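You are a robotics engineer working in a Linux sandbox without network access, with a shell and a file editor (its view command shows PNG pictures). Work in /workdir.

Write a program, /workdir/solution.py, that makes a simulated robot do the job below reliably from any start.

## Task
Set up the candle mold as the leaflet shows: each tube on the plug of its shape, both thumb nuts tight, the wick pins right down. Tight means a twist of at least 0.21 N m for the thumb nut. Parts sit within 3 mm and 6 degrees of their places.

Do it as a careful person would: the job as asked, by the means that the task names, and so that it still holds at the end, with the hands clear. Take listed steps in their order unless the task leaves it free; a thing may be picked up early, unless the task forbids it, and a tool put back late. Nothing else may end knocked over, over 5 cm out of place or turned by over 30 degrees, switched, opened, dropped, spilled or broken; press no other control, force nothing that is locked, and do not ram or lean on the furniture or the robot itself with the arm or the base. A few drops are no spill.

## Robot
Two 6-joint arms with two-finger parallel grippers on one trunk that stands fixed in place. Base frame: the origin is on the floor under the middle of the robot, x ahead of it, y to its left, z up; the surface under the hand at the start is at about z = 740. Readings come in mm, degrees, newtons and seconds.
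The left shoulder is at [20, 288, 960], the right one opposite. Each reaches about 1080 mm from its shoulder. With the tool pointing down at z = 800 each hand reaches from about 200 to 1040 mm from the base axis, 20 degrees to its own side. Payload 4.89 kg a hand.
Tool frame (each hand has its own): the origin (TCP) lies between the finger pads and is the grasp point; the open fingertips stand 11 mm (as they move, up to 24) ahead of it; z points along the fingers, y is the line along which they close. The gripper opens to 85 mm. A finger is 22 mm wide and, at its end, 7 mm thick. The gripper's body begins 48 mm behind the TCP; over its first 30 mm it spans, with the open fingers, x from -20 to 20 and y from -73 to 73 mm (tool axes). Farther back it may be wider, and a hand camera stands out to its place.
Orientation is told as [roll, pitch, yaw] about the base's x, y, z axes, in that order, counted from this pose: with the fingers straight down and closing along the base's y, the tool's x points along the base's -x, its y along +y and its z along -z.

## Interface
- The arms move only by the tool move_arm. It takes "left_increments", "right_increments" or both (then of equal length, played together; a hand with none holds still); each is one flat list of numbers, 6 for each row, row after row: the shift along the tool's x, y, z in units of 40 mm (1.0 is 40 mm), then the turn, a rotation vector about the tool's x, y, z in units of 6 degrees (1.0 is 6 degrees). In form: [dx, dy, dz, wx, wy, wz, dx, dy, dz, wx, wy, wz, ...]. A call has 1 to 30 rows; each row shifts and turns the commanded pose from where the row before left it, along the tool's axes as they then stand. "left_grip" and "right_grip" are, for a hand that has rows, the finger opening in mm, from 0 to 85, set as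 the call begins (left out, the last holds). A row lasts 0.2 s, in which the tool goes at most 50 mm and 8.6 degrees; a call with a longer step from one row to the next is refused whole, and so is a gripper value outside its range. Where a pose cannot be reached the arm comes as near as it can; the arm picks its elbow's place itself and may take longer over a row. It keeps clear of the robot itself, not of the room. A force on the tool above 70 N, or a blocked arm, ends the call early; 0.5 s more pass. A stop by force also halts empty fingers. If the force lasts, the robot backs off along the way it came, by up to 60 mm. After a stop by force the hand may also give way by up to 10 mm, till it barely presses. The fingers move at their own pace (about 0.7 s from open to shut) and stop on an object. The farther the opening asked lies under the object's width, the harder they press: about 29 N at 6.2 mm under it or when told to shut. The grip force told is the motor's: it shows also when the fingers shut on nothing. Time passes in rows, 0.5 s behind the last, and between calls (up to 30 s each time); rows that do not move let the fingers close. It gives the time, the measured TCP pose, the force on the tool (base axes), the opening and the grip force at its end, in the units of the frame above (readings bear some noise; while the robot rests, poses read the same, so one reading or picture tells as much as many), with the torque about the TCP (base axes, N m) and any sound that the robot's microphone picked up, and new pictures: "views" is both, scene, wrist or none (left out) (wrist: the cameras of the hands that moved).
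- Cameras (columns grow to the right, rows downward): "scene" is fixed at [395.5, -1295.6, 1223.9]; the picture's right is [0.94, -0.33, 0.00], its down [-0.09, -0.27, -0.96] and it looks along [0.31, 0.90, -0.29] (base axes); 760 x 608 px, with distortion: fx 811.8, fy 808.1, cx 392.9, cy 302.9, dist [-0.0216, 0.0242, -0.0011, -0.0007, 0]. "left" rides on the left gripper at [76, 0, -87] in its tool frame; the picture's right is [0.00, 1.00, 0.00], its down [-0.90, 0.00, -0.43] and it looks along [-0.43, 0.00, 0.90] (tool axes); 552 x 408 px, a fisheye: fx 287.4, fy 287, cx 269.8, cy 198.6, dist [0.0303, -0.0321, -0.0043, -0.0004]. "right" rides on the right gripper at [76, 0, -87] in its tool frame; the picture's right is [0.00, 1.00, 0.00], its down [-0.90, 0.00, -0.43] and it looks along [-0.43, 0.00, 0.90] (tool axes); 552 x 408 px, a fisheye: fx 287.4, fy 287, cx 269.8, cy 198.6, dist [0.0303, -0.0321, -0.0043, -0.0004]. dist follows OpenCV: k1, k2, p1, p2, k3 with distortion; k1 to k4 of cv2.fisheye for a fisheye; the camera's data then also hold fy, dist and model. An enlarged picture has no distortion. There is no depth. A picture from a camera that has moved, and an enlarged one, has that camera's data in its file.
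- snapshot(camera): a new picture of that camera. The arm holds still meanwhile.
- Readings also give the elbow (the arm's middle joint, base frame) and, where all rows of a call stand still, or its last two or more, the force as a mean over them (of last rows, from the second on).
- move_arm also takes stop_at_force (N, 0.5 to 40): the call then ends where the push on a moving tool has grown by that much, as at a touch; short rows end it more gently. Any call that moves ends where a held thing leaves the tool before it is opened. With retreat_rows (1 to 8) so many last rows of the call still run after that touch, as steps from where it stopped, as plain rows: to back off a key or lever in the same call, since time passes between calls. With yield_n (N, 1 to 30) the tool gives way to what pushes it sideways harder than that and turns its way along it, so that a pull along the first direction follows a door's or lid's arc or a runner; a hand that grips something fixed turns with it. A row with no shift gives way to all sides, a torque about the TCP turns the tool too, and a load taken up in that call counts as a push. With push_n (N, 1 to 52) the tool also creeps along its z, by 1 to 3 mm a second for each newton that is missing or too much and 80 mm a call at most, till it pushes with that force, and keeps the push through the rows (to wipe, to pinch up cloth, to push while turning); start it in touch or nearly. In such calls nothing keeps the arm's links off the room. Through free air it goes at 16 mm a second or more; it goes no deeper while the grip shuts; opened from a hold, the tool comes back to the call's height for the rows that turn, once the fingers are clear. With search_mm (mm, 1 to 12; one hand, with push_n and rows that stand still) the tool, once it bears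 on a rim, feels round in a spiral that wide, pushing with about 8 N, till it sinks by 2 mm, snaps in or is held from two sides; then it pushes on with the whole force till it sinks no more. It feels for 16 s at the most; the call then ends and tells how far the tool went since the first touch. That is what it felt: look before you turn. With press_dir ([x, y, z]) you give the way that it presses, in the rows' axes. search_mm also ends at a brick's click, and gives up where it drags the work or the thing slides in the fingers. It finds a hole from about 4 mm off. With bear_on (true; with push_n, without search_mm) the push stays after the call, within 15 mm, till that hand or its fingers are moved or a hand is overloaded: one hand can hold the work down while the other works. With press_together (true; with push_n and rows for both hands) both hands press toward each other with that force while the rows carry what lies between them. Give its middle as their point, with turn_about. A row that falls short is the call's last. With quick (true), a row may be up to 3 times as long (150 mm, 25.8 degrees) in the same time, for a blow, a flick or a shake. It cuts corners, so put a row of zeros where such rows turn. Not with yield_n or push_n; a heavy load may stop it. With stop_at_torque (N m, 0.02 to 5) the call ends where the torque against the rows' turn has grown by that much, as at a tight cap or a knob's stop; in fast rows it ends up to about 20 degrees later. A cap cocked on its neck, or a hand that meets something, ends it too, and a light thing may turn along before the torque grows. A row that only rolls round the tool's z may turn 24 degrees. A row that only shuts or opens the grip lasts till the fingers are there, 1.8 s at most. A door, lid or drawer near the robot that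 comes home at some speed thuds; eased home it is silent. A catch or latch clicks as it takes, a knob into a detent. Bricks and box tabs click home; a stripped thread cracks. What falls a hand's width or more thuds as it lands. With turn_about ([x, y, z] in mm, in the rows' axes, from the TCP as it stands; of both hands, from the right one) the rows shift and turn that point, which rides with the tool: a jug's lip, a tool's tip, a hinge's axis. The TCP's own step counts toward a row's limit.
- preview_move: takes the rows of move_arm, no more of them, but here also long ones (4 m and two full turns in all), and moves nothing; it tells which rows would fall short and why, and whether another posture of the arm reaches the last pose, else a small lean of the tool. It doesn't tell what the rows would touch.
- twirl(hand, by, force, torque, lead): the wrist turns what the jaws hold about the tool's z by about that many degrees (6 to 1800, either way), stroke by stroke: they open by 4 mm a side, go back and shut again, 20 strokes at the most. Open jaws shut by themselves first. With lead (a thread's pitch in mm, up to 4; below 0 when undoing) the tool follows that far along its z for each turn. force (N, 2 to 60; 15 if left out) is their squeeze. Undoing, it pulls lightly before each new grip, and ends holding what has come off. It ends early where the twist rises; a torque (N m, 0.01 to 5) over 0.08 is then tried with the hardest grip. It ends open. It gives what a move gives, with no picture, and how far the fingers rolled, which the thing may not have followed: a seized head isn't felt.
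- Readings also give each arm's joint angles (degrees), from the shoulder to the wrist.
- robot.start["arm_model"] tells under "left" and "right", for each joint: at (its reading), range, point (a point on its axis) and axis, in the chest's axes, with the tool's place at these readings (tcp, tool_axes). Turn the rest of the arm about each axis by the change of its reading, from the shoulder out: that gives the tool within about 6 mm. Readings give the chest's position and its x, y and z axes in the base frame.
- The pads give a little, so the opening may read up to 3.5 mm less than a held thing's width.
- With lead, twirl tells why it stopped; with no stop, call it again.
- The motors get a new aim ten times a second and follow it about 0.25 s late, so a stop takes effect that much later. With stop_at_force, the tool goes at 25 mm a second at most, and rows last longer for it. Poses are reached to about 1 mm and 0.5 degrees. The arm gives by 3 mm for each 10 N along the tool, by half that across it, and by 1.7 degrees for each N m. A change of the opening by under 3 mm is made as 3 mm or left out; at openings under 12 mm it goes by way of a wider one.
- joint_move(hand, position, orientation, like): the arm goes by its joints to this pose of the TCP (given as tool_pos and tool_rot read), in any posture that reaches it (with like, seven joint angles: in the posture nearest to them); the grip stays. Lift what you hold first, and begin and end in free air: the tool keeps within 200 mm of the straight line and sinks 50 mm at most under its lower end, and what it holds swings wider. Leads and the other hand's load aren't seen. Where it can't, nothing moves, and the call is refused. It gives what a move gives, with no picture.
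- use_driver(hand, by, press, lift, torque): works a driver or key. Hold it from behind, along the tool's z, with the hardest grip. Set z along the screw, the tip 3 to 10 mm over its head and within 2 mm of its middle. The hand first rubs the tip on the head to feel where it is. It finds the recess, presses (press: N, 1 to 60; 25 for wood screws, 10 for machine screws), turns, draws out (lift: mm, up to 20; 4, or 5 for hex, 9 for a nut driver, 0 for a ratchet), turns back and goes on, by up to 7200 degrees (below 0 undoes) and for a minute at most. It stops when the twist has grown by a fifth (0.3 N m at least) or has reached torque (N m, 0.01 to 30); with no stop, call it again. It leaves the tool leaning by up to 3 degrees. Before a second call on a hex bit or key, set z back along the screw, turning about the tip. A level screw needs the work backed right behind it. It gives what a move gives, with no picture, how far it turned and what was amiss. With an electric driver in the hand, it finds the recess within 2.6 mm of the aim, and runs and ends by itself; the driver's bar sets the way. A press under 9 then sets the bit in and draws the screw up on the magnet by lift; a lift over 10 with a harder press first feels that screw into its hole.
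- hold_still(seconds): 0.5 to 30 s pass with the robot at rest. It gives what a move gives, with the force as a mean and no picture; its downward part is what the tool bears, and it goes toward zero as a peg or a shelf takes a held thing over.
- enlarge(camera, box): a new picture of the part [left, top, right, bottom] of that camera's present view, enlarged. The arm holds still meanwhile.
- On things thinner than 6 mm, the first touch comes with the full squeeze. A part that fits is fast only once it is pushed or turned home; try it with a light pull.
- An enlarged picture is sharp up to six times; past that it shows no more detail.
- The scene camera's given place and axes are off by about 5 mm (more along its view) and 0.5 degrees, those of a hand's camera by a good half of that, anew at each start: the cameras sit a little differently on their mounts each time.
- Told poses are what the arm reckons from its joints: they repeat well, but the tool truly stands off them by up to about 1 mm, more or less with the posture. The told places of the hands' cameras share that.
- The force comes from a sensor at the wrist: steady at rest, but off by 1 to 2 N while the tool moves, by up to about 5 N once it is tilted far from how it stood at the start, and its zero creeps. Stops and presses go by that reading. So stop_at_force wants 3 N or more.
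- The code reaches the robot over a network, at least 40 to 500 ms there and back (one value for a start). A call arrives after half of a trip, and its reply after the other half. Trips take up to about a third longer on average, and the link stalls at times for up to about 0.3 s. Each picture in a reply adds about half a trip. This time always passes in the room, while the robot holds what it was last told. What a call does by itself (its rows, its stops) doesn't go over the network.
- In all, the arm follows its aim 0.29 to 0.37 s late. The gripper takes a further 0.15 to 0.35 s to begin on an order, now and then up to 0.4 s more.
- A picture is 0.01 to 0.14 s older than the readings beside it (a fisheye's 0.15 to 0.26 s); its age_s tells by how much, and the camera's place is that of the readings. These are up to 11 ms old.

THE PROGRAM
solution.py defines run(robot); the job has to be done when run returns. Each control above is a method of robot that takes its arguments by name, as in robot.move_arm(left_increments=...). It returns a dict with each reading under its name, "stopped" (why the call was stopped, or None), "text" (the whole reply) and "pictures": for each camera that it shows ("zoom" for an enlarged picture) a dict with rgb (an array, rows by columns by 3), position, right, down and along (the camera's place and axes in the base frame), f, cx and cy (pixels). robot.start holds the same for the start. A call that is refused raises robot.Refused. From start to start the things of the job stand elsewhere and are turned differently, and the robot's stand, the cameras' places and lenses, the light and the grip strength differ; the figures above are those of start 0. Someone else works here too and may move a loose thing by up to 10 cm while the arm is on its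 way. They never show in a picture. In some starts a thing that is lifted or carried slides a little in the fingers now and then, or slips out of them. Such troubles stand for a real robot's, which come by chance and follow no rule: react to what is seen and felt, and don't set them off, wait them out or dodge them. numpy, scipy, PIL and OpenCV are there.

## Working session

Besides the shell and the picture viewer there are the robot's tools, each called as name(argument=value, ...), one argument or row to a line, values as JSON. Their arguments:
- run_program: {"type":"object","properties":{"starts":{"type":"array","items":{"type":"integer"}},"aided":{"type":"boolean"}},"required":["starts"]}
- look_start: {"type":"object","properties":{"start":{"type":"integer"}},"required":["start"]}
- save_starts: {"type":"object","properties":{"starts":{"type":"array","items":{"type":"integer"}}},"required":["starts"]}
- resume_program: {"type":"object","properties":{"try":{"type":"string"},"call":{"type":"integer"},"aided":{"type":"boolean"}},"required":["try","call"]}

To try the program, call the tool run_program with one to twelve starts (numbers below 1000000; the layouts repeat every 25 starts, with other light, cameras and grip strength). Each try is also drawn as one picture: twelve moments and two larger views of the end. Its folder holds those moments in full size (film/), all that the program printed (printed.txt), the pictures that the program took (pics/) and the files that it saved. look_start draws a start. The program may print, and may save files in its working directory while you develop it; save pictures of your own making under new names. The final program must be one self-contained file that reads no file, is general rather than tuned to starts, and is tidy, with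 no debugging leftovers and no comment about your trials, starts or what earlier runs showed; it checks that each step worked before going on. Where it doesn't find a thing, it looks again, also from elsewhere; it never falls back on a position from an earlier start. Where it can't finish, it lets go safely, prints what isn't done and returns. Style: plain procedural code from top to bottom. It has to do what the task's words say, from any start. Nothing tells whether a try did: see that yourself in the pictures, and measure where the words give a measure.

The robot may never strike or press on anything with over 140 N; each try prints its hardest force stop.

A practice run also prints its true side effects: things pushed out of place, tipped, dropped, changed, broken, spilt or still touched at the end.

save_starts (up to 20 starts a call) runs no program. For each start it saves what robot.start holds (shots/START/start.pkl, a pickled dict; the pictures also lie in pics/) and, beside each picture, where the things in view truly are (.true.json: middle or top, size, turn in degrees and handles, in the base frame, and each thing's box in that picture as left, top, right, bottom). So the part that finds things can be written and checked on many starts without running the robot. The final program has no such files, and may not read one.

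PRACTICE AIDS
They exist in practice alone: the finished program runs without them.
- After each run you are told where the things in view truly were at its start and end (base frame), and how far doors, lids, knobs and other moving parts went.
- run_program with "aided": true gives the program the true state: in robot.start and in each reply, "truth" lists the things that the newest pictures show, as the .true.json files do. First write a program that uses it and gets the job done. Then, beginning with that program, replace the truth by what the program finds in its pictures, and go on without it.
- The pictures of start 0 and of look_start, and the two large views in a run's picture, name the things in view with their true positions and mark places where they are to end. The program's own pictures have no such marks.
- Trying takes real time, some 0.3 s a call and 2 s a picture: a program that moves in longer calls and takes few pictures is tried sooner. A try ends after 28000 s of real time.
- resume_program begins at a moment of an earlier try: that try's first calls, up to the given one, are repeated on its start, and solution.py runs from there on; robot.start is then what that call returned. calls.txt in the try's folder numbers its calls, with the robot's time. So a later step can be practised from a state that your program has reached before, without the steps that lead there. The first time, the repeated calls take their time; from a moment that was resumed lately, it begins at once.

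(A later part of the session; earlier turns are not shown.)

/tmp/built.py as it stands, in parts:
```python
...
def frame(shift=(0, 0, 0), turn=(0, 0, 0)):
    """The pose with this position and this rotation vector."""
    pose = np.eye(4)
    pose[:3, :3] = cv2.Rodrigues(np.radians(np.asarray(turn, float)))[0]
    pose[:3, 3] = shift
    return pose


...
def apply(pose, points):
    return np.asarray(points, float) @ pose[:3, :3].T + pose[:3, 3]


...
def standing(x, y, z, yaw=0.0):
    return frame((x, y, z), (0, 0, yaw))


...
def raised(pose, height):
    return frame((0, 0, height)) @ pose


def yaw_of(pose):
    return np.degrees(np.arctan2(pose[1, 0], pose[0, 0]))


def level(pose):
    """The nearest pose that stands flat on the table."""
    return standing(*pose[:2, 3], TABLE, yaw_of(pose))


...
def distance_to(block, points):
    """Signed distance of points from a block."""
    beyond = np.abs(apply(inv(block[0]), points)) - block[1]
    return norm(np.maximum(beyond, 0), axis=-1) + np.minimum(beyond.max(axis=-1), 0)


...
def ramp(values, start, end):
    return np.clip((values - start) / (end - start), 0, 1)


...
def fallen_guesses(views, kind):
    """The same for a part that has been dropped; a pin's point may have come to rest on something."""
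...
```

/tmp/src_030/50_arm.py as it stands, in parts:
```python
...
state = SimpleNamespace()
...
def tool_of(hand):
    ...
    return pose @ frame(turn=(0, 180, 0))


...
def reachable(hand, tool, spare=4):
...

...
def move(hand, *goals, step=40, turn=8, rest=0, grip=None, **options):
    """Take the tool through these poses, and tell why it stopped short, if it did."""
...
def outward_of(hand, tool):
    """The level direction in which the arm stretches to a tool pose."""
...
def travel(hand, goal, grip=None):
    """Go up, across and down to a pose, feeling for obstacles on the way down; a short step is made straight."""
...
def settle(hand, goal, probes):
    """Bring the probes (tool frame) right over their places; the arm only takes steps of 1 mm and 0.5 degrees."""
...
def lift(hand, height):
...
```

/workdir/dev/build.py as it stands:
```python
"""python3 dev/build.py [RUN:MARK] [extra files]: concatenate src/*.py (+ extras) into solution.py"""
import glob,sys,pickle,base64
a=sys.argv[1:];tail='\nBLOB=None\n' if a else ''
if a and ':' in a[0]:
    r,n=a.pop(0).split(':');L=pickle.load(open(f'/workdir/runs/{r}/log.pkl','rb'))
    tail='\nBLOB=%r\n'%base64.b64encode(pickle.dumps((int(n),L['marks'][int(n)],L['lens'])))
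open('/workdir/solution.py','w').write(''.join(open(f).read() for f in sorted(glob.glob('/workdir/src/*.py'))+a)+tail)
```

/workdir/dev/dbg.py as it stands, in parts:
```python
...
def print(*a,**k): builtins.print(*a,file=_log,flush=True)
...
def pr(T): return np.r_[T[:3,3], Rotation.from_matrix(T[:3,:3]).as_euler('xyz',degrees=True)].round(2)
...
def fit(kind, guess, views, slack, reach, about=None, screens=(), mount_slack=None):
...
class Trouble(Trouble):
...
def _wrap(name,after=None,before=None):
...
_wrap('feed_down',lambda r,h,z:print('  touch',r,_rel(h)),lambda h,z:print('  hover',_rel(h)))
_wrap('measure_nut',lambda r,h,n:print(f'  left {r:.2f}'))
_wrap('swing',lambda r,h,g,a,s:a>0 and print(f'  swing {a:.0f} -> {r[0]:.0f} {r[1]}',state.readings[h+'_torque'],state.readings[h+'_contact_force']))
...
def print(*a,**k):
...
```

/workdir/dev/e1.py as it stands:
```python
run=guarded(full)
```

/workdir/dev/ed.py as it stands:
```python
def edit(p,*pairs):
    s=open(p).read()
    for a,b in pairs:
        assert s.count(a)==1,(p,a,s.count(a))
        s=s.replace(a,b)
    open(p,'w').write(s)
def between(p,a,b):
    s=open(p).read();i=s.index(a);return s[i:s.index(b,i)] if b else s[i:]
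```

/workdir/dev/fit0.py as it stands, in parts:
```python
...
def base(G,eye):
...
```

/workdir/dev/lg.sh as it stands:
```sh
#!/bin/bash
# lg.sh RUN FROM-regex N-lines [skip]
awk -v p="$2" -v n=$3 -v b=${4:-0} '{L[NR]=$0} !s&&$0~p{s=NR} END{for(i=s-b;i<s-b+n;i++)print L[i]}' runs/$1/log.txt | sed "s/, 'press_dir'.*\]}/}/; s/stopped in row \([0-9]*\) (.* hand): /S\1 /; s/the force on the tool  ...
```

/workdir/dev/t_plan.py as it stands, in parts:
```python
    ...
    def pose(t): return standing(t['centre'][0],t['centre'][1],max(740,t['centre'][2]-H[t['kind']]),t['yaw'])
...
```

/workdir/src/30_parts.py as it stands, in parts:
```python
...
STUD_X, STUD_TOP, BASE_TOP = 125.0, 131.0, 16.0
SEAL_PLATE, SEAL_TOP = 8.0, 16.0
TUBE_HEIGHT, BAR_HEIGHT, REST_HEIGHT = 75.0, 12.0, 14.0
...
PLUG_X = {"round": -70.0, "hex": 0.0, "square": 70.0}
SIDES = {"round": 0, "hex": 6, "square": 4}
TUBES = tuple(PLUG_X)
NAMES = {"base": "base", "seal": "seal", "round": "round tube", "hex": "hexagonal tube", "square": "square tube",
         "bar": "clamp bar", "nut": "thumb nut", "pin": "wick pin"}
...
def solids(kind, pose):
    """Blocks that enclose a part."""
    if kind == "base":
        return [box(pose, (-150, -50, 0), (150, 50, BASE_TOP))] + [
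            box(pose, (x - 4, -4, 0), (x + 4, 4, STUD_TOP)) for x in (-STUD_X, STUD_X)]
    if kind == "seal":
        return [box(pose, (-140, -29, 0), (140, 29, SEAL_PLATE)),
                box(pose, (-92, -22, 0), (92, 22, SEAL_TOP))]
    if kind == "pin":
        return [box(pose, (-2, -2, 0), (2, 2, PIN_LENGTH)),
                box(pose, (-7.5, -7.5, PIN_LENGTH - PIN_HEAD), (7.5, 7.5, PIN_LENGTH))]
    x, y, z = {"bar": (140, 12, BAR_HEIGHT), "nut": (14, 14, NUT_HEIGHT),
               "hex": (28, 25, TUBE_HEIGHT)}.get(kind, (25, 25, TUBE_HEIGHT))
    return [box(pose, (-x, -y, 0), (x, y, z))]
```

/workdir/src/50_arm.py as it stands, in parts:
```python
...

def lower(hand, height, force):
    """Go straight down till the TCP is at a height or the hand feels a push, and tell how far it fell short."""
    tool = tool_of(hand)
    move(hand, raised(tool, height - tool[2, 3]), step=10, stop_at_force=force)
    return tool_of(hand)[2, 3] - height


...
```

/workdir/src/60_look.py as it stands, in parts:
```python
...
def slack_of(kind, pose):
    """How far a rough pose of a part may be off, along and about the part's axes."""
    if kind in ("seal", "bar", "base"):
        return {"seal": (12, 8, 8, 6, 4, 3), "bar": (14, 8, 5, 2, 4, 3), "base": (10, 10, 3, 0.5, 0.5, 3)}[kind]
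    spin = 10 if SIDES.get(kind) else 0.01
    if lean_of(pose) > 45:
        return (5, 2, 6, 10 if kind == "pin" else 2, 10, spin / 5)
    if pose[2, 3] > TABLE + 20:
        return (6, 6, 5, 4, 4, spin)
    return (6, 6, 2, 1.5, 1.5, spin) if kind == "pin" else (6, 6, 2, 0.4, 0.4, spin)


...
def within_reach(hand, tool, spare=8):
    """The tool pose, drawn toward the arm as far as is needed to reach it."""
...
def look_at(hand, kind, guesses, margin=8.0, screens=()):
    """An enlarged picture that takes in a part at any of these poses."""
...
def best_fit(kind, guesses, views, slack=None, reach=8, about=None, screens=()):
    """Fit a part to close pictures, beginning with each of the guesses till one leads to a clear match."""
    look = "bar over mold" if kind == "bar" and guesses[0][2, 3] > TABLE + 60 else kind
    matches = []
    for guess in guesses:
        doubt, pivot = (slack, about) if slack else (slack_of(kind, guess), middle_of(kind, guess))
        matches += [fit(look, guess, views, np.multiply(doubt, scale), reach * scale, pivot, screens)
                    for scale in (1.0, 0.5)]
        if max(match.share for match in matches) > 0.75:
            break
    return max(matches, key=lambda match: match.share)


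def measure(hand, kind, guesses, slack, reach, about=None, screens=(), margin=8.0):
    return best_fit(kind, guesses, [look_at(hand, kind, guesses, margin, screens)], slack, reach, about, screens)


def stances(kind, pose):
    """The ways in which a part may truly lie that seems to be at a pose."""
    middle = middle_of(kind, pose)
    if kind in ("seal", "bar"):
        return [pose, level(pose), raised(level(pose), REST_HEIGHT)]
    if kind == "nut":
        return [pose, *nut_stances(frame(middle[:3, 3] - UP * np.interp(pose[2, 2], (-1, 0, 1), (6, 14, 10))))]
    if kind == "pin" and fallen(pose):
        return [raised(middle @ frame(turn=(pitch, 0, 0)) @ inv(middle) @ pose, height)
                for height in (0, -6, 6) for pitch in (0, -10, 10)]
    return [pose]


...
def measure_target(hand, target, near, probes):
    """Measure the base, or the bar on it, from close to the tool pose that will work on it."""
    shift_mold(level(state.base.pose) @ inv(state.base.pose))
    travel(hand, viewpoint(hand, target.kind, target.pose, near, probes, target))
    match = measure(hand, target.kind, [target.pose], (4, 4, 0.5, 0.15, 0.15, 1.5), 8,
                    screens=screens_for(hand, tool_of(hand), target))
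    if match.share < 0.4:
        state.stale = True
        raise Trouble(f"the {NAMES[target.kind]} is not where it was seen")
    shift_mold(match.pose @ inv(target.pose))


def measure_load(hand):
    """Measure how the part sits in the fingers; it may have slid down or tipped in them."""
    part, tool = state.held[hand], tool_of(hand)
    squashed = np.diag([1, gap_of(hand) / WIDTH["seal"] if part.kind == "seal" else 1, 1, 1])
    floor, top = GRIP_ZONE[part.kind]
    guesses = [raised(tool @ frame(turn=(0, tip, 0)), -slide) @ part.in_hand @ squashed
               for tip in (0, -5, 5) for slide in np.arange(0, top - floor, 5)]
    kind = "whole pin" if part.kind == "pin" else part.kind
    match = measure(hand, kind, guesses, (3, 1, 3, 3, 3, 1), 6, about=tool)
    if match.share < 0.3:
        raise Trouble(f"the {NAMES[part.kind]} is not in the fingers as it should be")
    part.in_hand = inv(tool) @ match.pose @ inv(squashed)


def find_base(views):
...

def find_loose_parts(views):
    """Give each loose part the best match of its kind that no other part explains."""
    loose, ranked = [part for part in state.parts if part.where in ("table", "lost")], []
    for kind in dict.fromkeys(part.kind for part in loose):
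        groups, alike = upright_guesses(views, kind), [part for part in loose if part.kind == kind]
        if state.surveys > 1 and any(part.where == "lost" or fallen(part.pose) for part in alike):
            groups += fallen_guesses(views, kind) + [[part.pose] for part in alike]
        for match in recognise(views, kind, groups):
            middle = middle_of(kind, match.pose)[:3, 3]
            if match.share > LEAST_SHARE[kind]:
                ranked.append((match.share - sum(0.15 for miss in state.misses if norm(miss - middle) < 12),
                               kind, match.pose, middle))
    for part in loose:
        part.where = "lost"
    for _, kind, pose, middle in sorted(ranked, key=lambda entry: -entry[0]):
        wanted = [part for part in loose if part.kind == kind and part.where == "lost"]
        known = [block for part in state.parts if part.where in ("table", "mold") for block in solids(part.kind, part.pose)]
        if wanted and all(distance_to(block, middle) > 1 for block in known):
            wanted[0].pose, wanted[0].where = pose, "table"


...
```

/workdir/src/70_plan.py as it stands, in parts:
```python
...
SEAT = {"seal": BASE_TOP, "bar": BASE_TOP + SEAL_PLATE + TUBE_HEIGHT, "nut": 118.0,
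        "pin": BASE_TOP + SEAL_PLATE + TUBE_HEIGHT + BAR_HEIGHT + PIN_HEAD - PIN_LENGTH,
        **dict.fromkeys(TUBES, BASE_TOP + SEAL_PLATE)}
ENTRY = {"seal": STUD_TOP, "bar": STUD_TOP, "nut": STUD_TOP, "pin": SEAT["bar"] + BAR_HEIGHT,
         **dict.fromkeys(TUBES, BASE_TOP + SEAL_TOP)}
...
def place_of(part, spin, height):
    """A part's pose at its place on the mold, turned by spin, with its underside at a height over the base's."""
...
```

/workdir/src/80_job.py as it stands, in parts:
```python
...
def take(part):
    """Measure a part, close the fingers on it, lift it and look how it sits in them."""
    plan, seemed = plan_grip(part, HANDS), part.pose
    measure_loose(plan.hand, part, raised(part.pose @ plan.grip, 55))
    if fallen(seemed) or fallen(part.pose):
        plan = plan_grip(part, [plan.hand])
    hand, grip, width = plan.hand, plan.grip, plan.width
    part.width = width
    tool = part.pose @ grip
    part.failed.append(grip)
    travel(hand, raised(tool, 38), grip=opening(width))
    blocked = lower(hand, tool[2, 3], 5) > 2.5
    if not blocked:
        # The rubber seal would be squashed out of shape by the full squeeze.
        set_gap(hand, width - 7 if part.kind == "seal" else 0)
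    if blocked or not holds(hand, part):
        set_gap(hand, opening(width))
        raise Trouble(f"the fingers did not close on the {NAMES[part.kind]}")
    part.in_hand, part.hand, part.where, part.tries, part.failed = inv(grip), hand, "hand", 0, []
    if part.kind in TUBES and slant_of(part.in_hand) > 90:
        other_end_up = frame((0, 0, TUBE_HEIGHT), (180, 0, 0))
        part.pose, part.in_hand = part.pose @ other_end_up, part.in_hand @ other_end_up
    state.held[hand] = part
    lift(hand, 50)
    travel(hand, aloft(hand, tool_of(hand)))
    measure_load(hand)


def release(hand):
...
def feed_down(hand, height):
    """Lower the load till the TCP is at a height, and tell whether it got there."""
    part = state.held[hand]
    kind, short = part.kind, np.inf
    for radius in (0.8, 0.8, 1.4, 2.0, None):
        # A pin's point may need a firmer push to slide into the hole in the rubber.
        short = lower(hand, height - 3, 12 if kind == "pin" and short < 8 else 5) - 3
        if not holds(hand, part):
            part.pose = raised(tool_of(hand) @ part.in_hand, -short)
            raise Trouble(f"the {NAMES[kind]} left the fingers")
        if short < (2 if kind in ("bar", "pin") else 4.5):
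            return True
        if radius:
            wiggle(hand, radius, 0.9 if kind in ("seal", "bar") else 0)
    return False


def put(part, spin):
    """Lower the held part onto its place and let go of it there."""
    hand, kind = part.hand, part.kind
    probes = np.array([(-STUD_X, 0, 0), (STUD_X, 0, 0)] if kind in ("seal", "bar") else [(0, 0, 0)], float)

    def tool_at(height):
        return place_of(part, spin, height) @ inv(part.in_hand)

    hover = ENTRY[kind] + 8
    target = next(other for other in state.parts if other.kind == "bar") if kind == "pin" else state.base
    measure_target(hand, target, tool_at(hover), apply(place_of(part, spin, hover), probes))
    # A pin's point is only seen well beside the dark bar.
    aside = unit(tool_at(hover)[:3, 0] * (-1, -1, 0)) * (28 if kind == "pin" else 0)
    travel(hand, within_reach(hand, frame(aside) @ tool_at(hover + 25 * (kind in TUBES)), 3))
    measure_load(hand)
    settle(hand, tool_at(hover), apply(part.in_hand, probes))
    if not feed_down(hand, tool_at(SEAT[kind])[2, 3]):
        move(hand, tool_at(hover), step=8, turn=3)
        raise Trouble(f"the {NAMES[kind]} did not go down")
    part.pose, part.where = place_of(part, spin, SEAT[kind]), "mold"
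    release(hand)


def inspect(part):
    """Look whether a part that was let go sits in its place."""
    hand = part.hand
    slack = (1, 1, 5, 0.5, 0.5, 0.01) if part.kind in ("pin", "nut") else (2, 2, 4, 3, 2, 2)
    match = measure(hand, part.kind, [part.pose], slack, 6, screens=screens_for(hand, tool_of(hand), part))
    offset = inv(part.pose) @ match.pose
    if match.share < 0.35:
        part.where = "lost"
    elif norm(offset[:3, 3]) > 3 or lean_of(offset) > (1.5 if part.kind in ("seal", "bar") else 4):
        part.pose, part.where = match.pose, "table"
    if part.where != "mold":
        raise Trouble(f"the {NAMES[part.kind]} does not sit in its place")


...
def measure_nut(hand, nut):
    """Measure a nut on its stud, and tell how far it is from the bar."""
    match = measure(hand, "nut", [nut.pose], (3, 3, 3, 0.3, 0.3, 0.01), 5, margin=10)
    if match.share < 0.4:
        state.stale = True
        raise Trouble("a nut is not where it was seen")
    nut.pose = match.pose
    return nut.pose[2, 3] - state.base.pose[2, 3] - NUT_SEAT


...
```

```bash
cd /workdir && cp -r src /tmp/src_034 && python3 - <<'EOF'
import sys;sys.path.insert(0,'dev')
from ed import *
edit('src/30_parts.py',('TUBES = tuple(PLUG_X)\n','TUBES, PLATES = tuple(PLUG_X), ("seal", "bar")\n'))
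edit('src/50_arm.py',
('''def lower(hand, height, force):''','''def lower(hand, height, force, step=10):'''),
('''raised(tool, height - tool[2, 3]), step=10, stop''','''raised(tool, height - tool[2, 3]), step=step, stop'''))
edit('src/60_look.py',
('''    if kind in ("seal", "bar", "base"):
        return {''','''    if kind in (*PLATES, "base"):
        return {'''),
('''        matches += [fit(look, guess, views, np.multiply(doubt, scale), reach * scale, pivot, screens)
                    for scale in (1.0, 0.5)]
''','''        for scale in (1.0, 0.5):
            matches.append(fit(look, guess, views, np.multiply(doubt, scale), reach * scale, pivot, screens))
            if kind in PLATES:
                # The long sides of a plate match even where it is shifted along them.
                matches[-1].share *= ramp(matches[-1].firmness, -0.04, 0.1)
'''),
('''    if kind in ("seal", "bar"):
        return [pose, level(pose), raised(level(pose), REST_HEIGHT)]
''','''    if kind in PLATES:
        return [stance @ frame((shift, 0, 0)) for shift in (0, -22, 22, -44, 44)
                for stance in (pose, level(pose), raised(level(pose), REST_HEIGHT))]
'''),
('''    """Measure how the part sits in the fingers; it may have slid down or tipped in them."""''',
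'''    """Measure how the part sits in the fingers, as it may have slid or tipped in them, and hand back the picture."""'''),
('''    match = measure(hand, kind, guesses, (3, 1, 3, 3, 3, 1), 6, about=tool)
''','''    view = look_at(hand, kind, guesses)
    match = best_fit(kind, guesses, [view], (3, 1, 3, 3, 3, 1), 6, about=tool)
'''),
('''    part.in_hand = inv(tool) @ match.pose @ inv(squashed)
''','''    part.in_hand = inv(tool) @ match.pose @ inv(squashed)
    return view
'''),
('''def measure(hand, kind, guesses, slack, reach, about=None, screens=(), margin=8.0):
    return best_fit(kind, guesses, [look_at(hand, kind, guesses, margin, screens)], slack, reach, about, screens)
''','''def measure(hand, kind, guess, slack, reach, screens=(), margin=8.0):
    return best_fit(kind, [guess], [look_at(hand, kind, [guess], margin, screens)], slack, reach, screens=screens)
'''),
('measure(hand, target.kind, [target.pose], ','measure(hand, target.kind, target.pose, '),
('''def find_loose_parts(views):''','''def stuck_guesses(kind):
    """The poses that a plate may have if it has stuck on its way down the studs."""
    heights = np.arange(SEAT[kind], STUD_TOP + 6, 10) if kind in PLATES else ()
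    return [[state.base.pose @ standing(0, 0, height, end) @ frame(turn=(0, tilt, 0))
             for end in (0, 180) for tilt in (-3, 3)] for height in heights]


def find_loose_parts(views):'''),
('''fallen_guesses(views, kind) + [[part.pose] for part in alike]''','''fallen_guesses(views, kind) + stuck_guesses(kind) + [[part.pose] for part in alike]'''))
edit('src/70_plan.py',('if kind in ("seal", "bar") else','if kind in PLATES else'))
edit('src/80_job.py',
('''    kind, short = part.kind, np.inf
''','''    kind = part.kind
'''),
('''        # A pin's point may need a firmer push to slide into the hole in the rubber.
        short = lower(hand, height - 3, 12 if kind == "pin" and short < 8 else 5) - 3
''','''        short = lower(hand, height - 3, 5) - 3
'''),
('0.9 if kind in ("seal", "bar") else 0','0.9 if kind in PLATES else 0'),
('if kind in ("seal", "bar") else [(0, 0, 0)]','if kind in PLATES else [(0, 0, 0)]'),
('(1.5 if part.kind in ("seal", "bar") else 4)','(1.5 if part.kind in PLATES else 4)'),
('measure(hand, part.kind, [part.pose], ','measure(hand, part.kind, part.pose, '),
('measure(hand, "nut", [nut.pose], ','measure(hand, "nut", nut.pose, '),
(between('src/80_job.py',"    # A pin's point is only seen well","    settle(hand, tool_at(hover)"),
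'''    if kind == "pin":
        gauge_pin(part, place_of(part, spin, hover))
    else:
        travel(hand, within_reach(hand, tool_at(hover + 25 * (kind in TUBES)), 3))
        measure_load(hand)
'''),
('''def put(part, spin):''','''def gauge_pin(part, place):
    """Measure a held pin against the bare table, and feel on the bar how far it stands out of the fingers."""
    hand, (along, across) = part.hand, state.base.pose[:3, :2].T
    hover = place @ inv(part.in_hand)
    along, across = along * np.sign(along @ -outward_of(hand, hover)), across * np.sign(across @ -hover[:3, 0])
    far, near = (raised(frame(across * aside) @ hover, 25) for aside in (70, -125))
    travel(hand, far if reachable(hand, far) else within_reach(hand, near, 3))
    view = measure_load(hand)
    beside = frame(along * 12) @ place @ inv(part.in_hand)
    travel(hand, raised(beside, 4))
    if lower(hand, beside[2, 3] - 18, 3, step=2) < 1:
        raise Trouble("the wick pin's point did not meet the bar")
    error = (tool_of(hand) @ part.in_hand)[2, 3] - state.base.pose[2, 3] - ENTRY["pin"]
    lift(hand, 8)
    guess = raised(view.tool @ part.in_hand, -error)
    part.in_hand = inv(view.tool) @ best_fit("whole pin", [guess], [view], (4, 4, 0.3, 2, 2, 0.01), 6, guess).pose


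def put(part, spin):'''),
('''    state.held[hand] = part
    lift(hand, 50)
''','''    state.held[hand] = part
    if part.kind in PLATES and distance_to(solids("base", state.base.pose)[1], apply(part.pose, STUD_ENDS)).min() < 4:
        # A plate that sits askew on the studs comes free once it is level.
        move(hand, standing(*part.pose[:3, 3], yaw_of(part.pose)) @ grip, turn=1, stop_at_force=10)
    lift(hand, 50)
'''),
('''np.array([(-STUD_X, 0, 0), (STUD_X, 0, 0)] if kind in PLATES else [(0, 0, 0)], float)''','''STUD_ENDS if kind in PLATES else np.zeros((1, 3))'''))
edit('src/30_parts.py',('SEAL_PLATE, SEAL_TOP =','STUD_ENDS = np.array([(-STUD_X, 0, 0), (STUD_X, 0, 0)])\nSEAL_PLATE, SEAL_TOP ='))
edit('dev/dbg.py',("_wrap('measure_nut',","_wrap('gauge_pin',lambda r,p,*a:print('  gauged',pr(p.in_hand)))\n_wrap('measure_nut',"))
EOF
grep -n '"seal", "bar"' src/*.py; python3 dev/build.py 034_start58:59 dev/dbg.py dev/e1.py
```

```text
src/30_parts.py:12:TUBES, PLATES = tuple(PLUG_X), ("seal", "bar")
```

```bash
cd /workdir && python3 - <<'EOF'
import sys;sys.path.insert(0,'dev')
from ed import *
edit('src/80_job.py',('distance_to(solids("base", state.base.pose)[1], apply(part.pose, STUD_ENDS)).min() < 4:','norm((part.pose - state.base.pose)[:2, 3]) < 10:'))
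EOF
python3 dev/build.py 034_start58:59 dev/dbg.py dev/e1.py
```

```text
(no output)
```

resume_program(
  try="034_start58",
  call=59,
)

```text
start 58: the program ran to its end; ended at 1051 s after 395 calls; force stops 0; side effects: none; picture: runs/035_start58/film.png
truly, at the start (base frame, mm): mold base middle [715.0, -53.0, 805.0], turned 8.0 degrees; mold seal middle [709.0, -360.0, 762.0], turned -1.0 degrees; round mold tube middle [872.0, 293.0, 777.0], turned -107.0 degrees; hexagonal mold tube middle [676.0, 146.0, 777.0], turned -155.0 degrees; square mold tube middle [878.0, 89.0, 777.0], turned 22.0 degrees; clamp bar middle [999.0, -481.0, 746.0], turned -69.0 degrees; wick pin middle [957.0, -118.0, 802.0], turned -107.0 degrees; wick pin middle [940.0, -166.0, 802.0], turned -107.0 degrees; wick pin middle [927.0, -213.0, 802.0], turned -107.0 degrees; thumb nut middle [622.0, -311.0, 748.0], turned -87.0 degrees; thumb nut middle [783.0, -163.0, 748.0], turned 126.0 degrees; parts rest middle [724.0, -425.0, 747.0], turned 3.0 degrees
truly, at the end (base frame, mm): mold base middle [713.0, -53.0, 805.0], turned 8.0 degrees; mold seal middle [713.0, -52.0, 764.0], turned 8.0 degrees; round mold tube middle [644.0, -62.0, 801.0], turned -129.0 degrees; hexagonal mold tube middle [713.0, -52.0, 801.0], turned -172.0 degrees; square mold tube middle [783.0, -43.0, 801.0], turned 8.0 degrees; clamp bar middle [713.0, -53.0, 845.0], turned 8.0 degrees; wick pin middle [713.0, -53.0, 814.0], turned -100.0 degrees; wick pin middle [782.0, -43.0, 814.0], turned -100.0 degrees; wick pin middle [644.0, -62.0, 814.0], turned -84.0 degrees; thumb nut middle [837.0, -35.0, 859.0], turned -135.0 degrees; thumb nut middle [590.0, -70.0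, 859.0], turned 134.0 degrees
The mold is set up.
```

```bash
cd /workdir && dev/lg.sh 035_start58 'mark [0-9]+ seal' 22 0; dev/lg.sh 035_start58 'mark [0-9]+ pin' 45 0
```

```text
== mark 59 seal t=160 real=0
 found seal:table round:table hex:table square:table bar:table nut:table nut:table pin:table pin:table pin:table
seal grip 3.5 right 58.0 [716.72 -54.06 850.18 174.77 -4.88 -171.95]
 fit#232 seal pics[6] share 0.80 [714.47 -52.51 829.7 5.25 4.99 8.09] d [-0.26 -0.03 0.04 0.02 0.11 0.03]
 t238 right {'right_grip': 51.0} [716.8, -54.0, 850.6] F [-1.2, -0.3, 1.3] M [0.02, -0.18, -0.01] gap 58.1 31.9 
 fit#233 seal pics[7] share 0.67 [713.67 -52.81 903.05 -0.27 2.67 8.18] d [-0.36 0.11 -0.55 -0.07 2.77 0.09]
 in hand [0.36 0.11 21.25 179.93 -2.77 179.91] gap 58.1 32.6
 fit#246 base pics[8] share 0.90 [712.95 -52.65 740.01 0.01 0.01 8.1 ] d [-2.27 0.52 0.01 0.01 0.01 -0.01]
 fit#247 seal pics[9] share 0.65 [713.49 -52.82 879.66 0.11 0.05 8.22] d [0.04 -0.33 0.1 -0.11 -0.02 0.02]
 in hand [0.32 -0.22 21.15 179.81 -2.75 179.89] gap 58.1 31.6
 hover [-0.29 -0. 139.25 0.1 0.04 0.12]
 t266 right {'saf': 5} [712.6, -52.6, 866.9] F [0.0, 0.3, -1.8] M [-0.05, -0.01, 0.0] gap 58.1 31.9 S5 
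 t272 right {'push_n': 4} [711.9, -52.8, 848.9] F [-0.3, -0.1, -1.9] M [-0.09, -0.1, 0.08] gap 58.1 32.4 
 t276 right {'saf': 5} [711.7, -52.6, 777.3] F [0.7, -1.0, -0.7] M [0.07, 0.07, 0.08] gap 58.1 32.4 S8 
 touch True [-0.59 0.08 16.15 -0. 0.14 0.02]
 t278 right {'right_grip': 70.1} [711.7, -52.6, 777.5] F [-0.1, -0.6, 0.4] M [0.06, -0.01, 0.0] gap 70.4 0.1 
 fit#259 seal pics[10] share 0.75 [712.27 -52.32 756.04 0.08 0.05 8.05] d [-0.63 0.43 0.03 0.07 0.04 -0.04]
== mark 100 round t=280 real=101
round grip 0.0 left 50.0 [874.1 293.53 806.19 179.97 0.01 180. ]
 fit#261 round pics[11] share 0.89 [873.5 291.81 739.94 0.29 -0.11 -0. ] d [-0.61 -1.75 -0.04 0.25 -0.11 -0. ]
 t303 left {'left_grip': 0.0} [873.5, 291.1, 806.1] F [0.2, 0.6, 0.8] M [-0.1, 0.02, 0.01] gap 49.6 40.3 
 fit#263 round pics[12] share 0.93 [873.04 291.14 899.37 0.42 -0.2 0.2 ] d [-0.47 -0.17 0.07 0.32 -0.1 0. ]
== mark 378 pin t=883 real=718
pin grip 4.6 right 15.0 [926.98 -211.21 865.87 179.87 -0.04 -180. ]
 fit#457 pin pics[60] share 0.82 [926.52 -214.43 745.92 -1.3 0.57 -0.01] d [-0.38 -3.5 0.26 -1.44 0.53 -0.01]
 t897 right {'right_grip': 0.0} [927.2, -211.9, 866.0] F [-0.4, -0.2, 0.5] M [-0.03, -0.03, 0.04] gap 14.3 40.5 
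 fit#459 whole pin pics[61] share 0.90 [941.55 -211.17 899.42 0.57 -6.17 -0.19] d [-1.4 0.34 0.32 0.17 1.13 0. ]
 in hand [1.4 0.34 119.88 -179.83 -1.13 180. ] gap 14.3 40.6
 fit#461 bar pics[62] share 0.90 [712.79 -52.7 838.95 -0. 0.01 -171.86] d [-0.19 -0.26 -0.05 -0. 0.01 0.14]
 fit#463 whole pin pics[63] share 0.96 [633.53 6.38 883.04 0.04 -0.03 23.19] d [-0.14 -0.47 -0.58 -0.03 0.04 -0.01]
 in hand [1.54 -0.12 120.45 -179.86 -1.17 -179.99] gap 14.3 40.5
 t922 right {'saf': 3} [630.7, -64.1, 971.1] F [-0.6, -0.2, 1.0] M [0.0, -0.08, 0.02] gap 14.3 40.2 S8 
 fit#465 whole pin pics[63] share 0.96 [633.43 6.34 883.34 0.06 -0.07 23.19] d [-0.11 0.01 -0.01 0.02 -0.04 -0. ]
 gauged [1.65 -0.12 120.15 -179.84 -1.13 -179.99]
 hover [-69.65 -0.01 118.7 0.16 -0.16 15.16]
 t931 right {'saf': 5} [642.9, -62.8, 878.0] F [-0.7, -0.4, 1.2] M [-0.01, -0.08, 0.03] gap 14.3 40.8 S11 
 touch True [-69.55 0.06 17.9 0.16 -0.16 15.16]
 t932 right {'right_grip': 26.3} [642.9, -62.8, 878.0] F [-0.7, -0.1, 0.4] M [-0.03, -0.07, 0.02] gap 26.5 0.0 
 fit#467 pin pics[64] share 0.59 [643.64 -62.4 758.07 -0.01 0.11 23.14] d [0.21 0.13 0.13 -0.01 0.12 -0. ]
== mark 400 pin t=934 real=762
pin grip 7.0 right 15.0 [952.61 -117.33 867.78 179.89 14.97 -165.03]
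 fit#469 pin pics[65] share 0.58 [958.83 -118.2 745.13 -0.8 -0.52 0. ] d [1.75 -2.3 -0.93 -0.9 -0.57 0. ]
 t947 right {'right_grip': 0.0} [952.6, -118.0, 866.4] F [0.3, -0.9, 0.3] M [0.07, 0.04, 0.04] gap 15.0 40.8 
 fit#471 whole pin pics[66] share 0.89 [962.04 -116.66 900.42 -0.51 -2.08 -0.06] d [-4.11 -1.32 1.63 -0.63 2.34 -0.03]
 in hand [30.66 -0.21 116.09 175.35 -16.81 -164.29] gap 15.0 40.6
 fit#473 bar pics[67] share 0.89 [712.4 -53.07 838.94 0. -0. -171.87] d [0.45 0.31 -0.06 0. -0. -0.01]
 fit#475 whole pin pics[68] share 0.97 [702.49 16.61 883.51 0.03 0.32 8.35] d [-0.04 0.61 -0.22 0.09 0.1 0.07]
 in hand [30.6 0.39 116.34 175.46 -16.91 -164.36] gap 15.0 40.7
 t973 right {'saf': 3} [695.0, -57.2, 971.3] F [1.0, -0.7, 1.2] M [0.07, 0.11, 0.04] gap 15.0 40.9 S9 
 fit#478 whole pin pics[68] share 0.95 [702.6 16.64 883.29 -0.01 0.38 8.35] d [0.12 0.02 -0. -0.04 0.06 -0. ]
 gauged [30.56 0.38 116.59 175.42 -16.98 -164.35]
 hover [0.05 0.23 119.1 -0.15 -0.18 -0.17]
 t981 right {'saf': 5} [706.5, -55.7, 878.4] F [1.3, -0.9, 0.9] M [0.17, 0.05, 0.05] gap 15.0 41.3 S11 
 touch True [0.17 -0.31 18.11 -0.13 -0.28 -0.17]
 t983 right {'right_grip': 27.0} [706.5, -55.7, 878.4] F [0.6, -1.3, 0.5] M [0.12, 0.1, 0.04] gap 27.5 0.0 
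 fit#479 pin pics[69] share 0.46 [712.62 -53.12 757.06 0.04 0.04 8.13] d [0.21 -0.08 -0.88 0.04 0.04 0. ]
== mark 422 pin t=985 real=802
pin grip 5.6 right 15.0 [935.26 -165.52 866.92 178.96 6.86 -165.13]
 fit#481 pin pics[70] share 0.75 [938.4 -167.6 745.27 -1.44 0.31 0.02] d [3.71 -4.2 -0.29 -2.14 -1.06 0.02]
 t997 right {'right_grip': 0.0} [936.5, -165.0, 866.2] F [0.2, -0.1, 0.7] M [-0.05, 0.04, 0.01] gap 15.0 40.5 
 fit#483 whole pin pics[71] share 0.95 [947.92 -164.17 899.28 -0.09 -4.35 0.12] d [2.34 0.9 -0.33 0.4 -1.22 0.01]
 in hand [12.05 0.27 121.05 178.32 -6.51 -164.91] gap 15.0 40.3
 fit#485 bar pics[72] share 0.92 [712.37 -52.98 838.99 0. -0. -171.86] d [0.02 -0.09 -0.01 0. -0. 0.01]
 fit#487 whole pin pics[73] share 0.95 [772.08 25.48 884.24 -0.24 -0.27 8.37] d [0.52 0.21 -0.04 0.03 -0.02 0. ]
 in hand [11.5 0.33 121.15 178.36 -6.5 -164.92] gap 15.0 41.0
 t1022 right {'saf': 3} [768.6, -45.8, 971.2] F [-0.4, -0.1, 1.0] M [-0.03, -0.04, 0.01] gap 15.0 40.7 S9 
 fit#489 whole pin pics[73] share 0.94 [771.53 25.24 885.68 -0.17 -0.53 8.37] d [-0.58 -0.15 -0.01 0.07 -0.26 -0. ]
```

```bash
cd /workdir && python3 dev/build.py dev/dbg.py dev/e1.py
```

```text
(no output)
```

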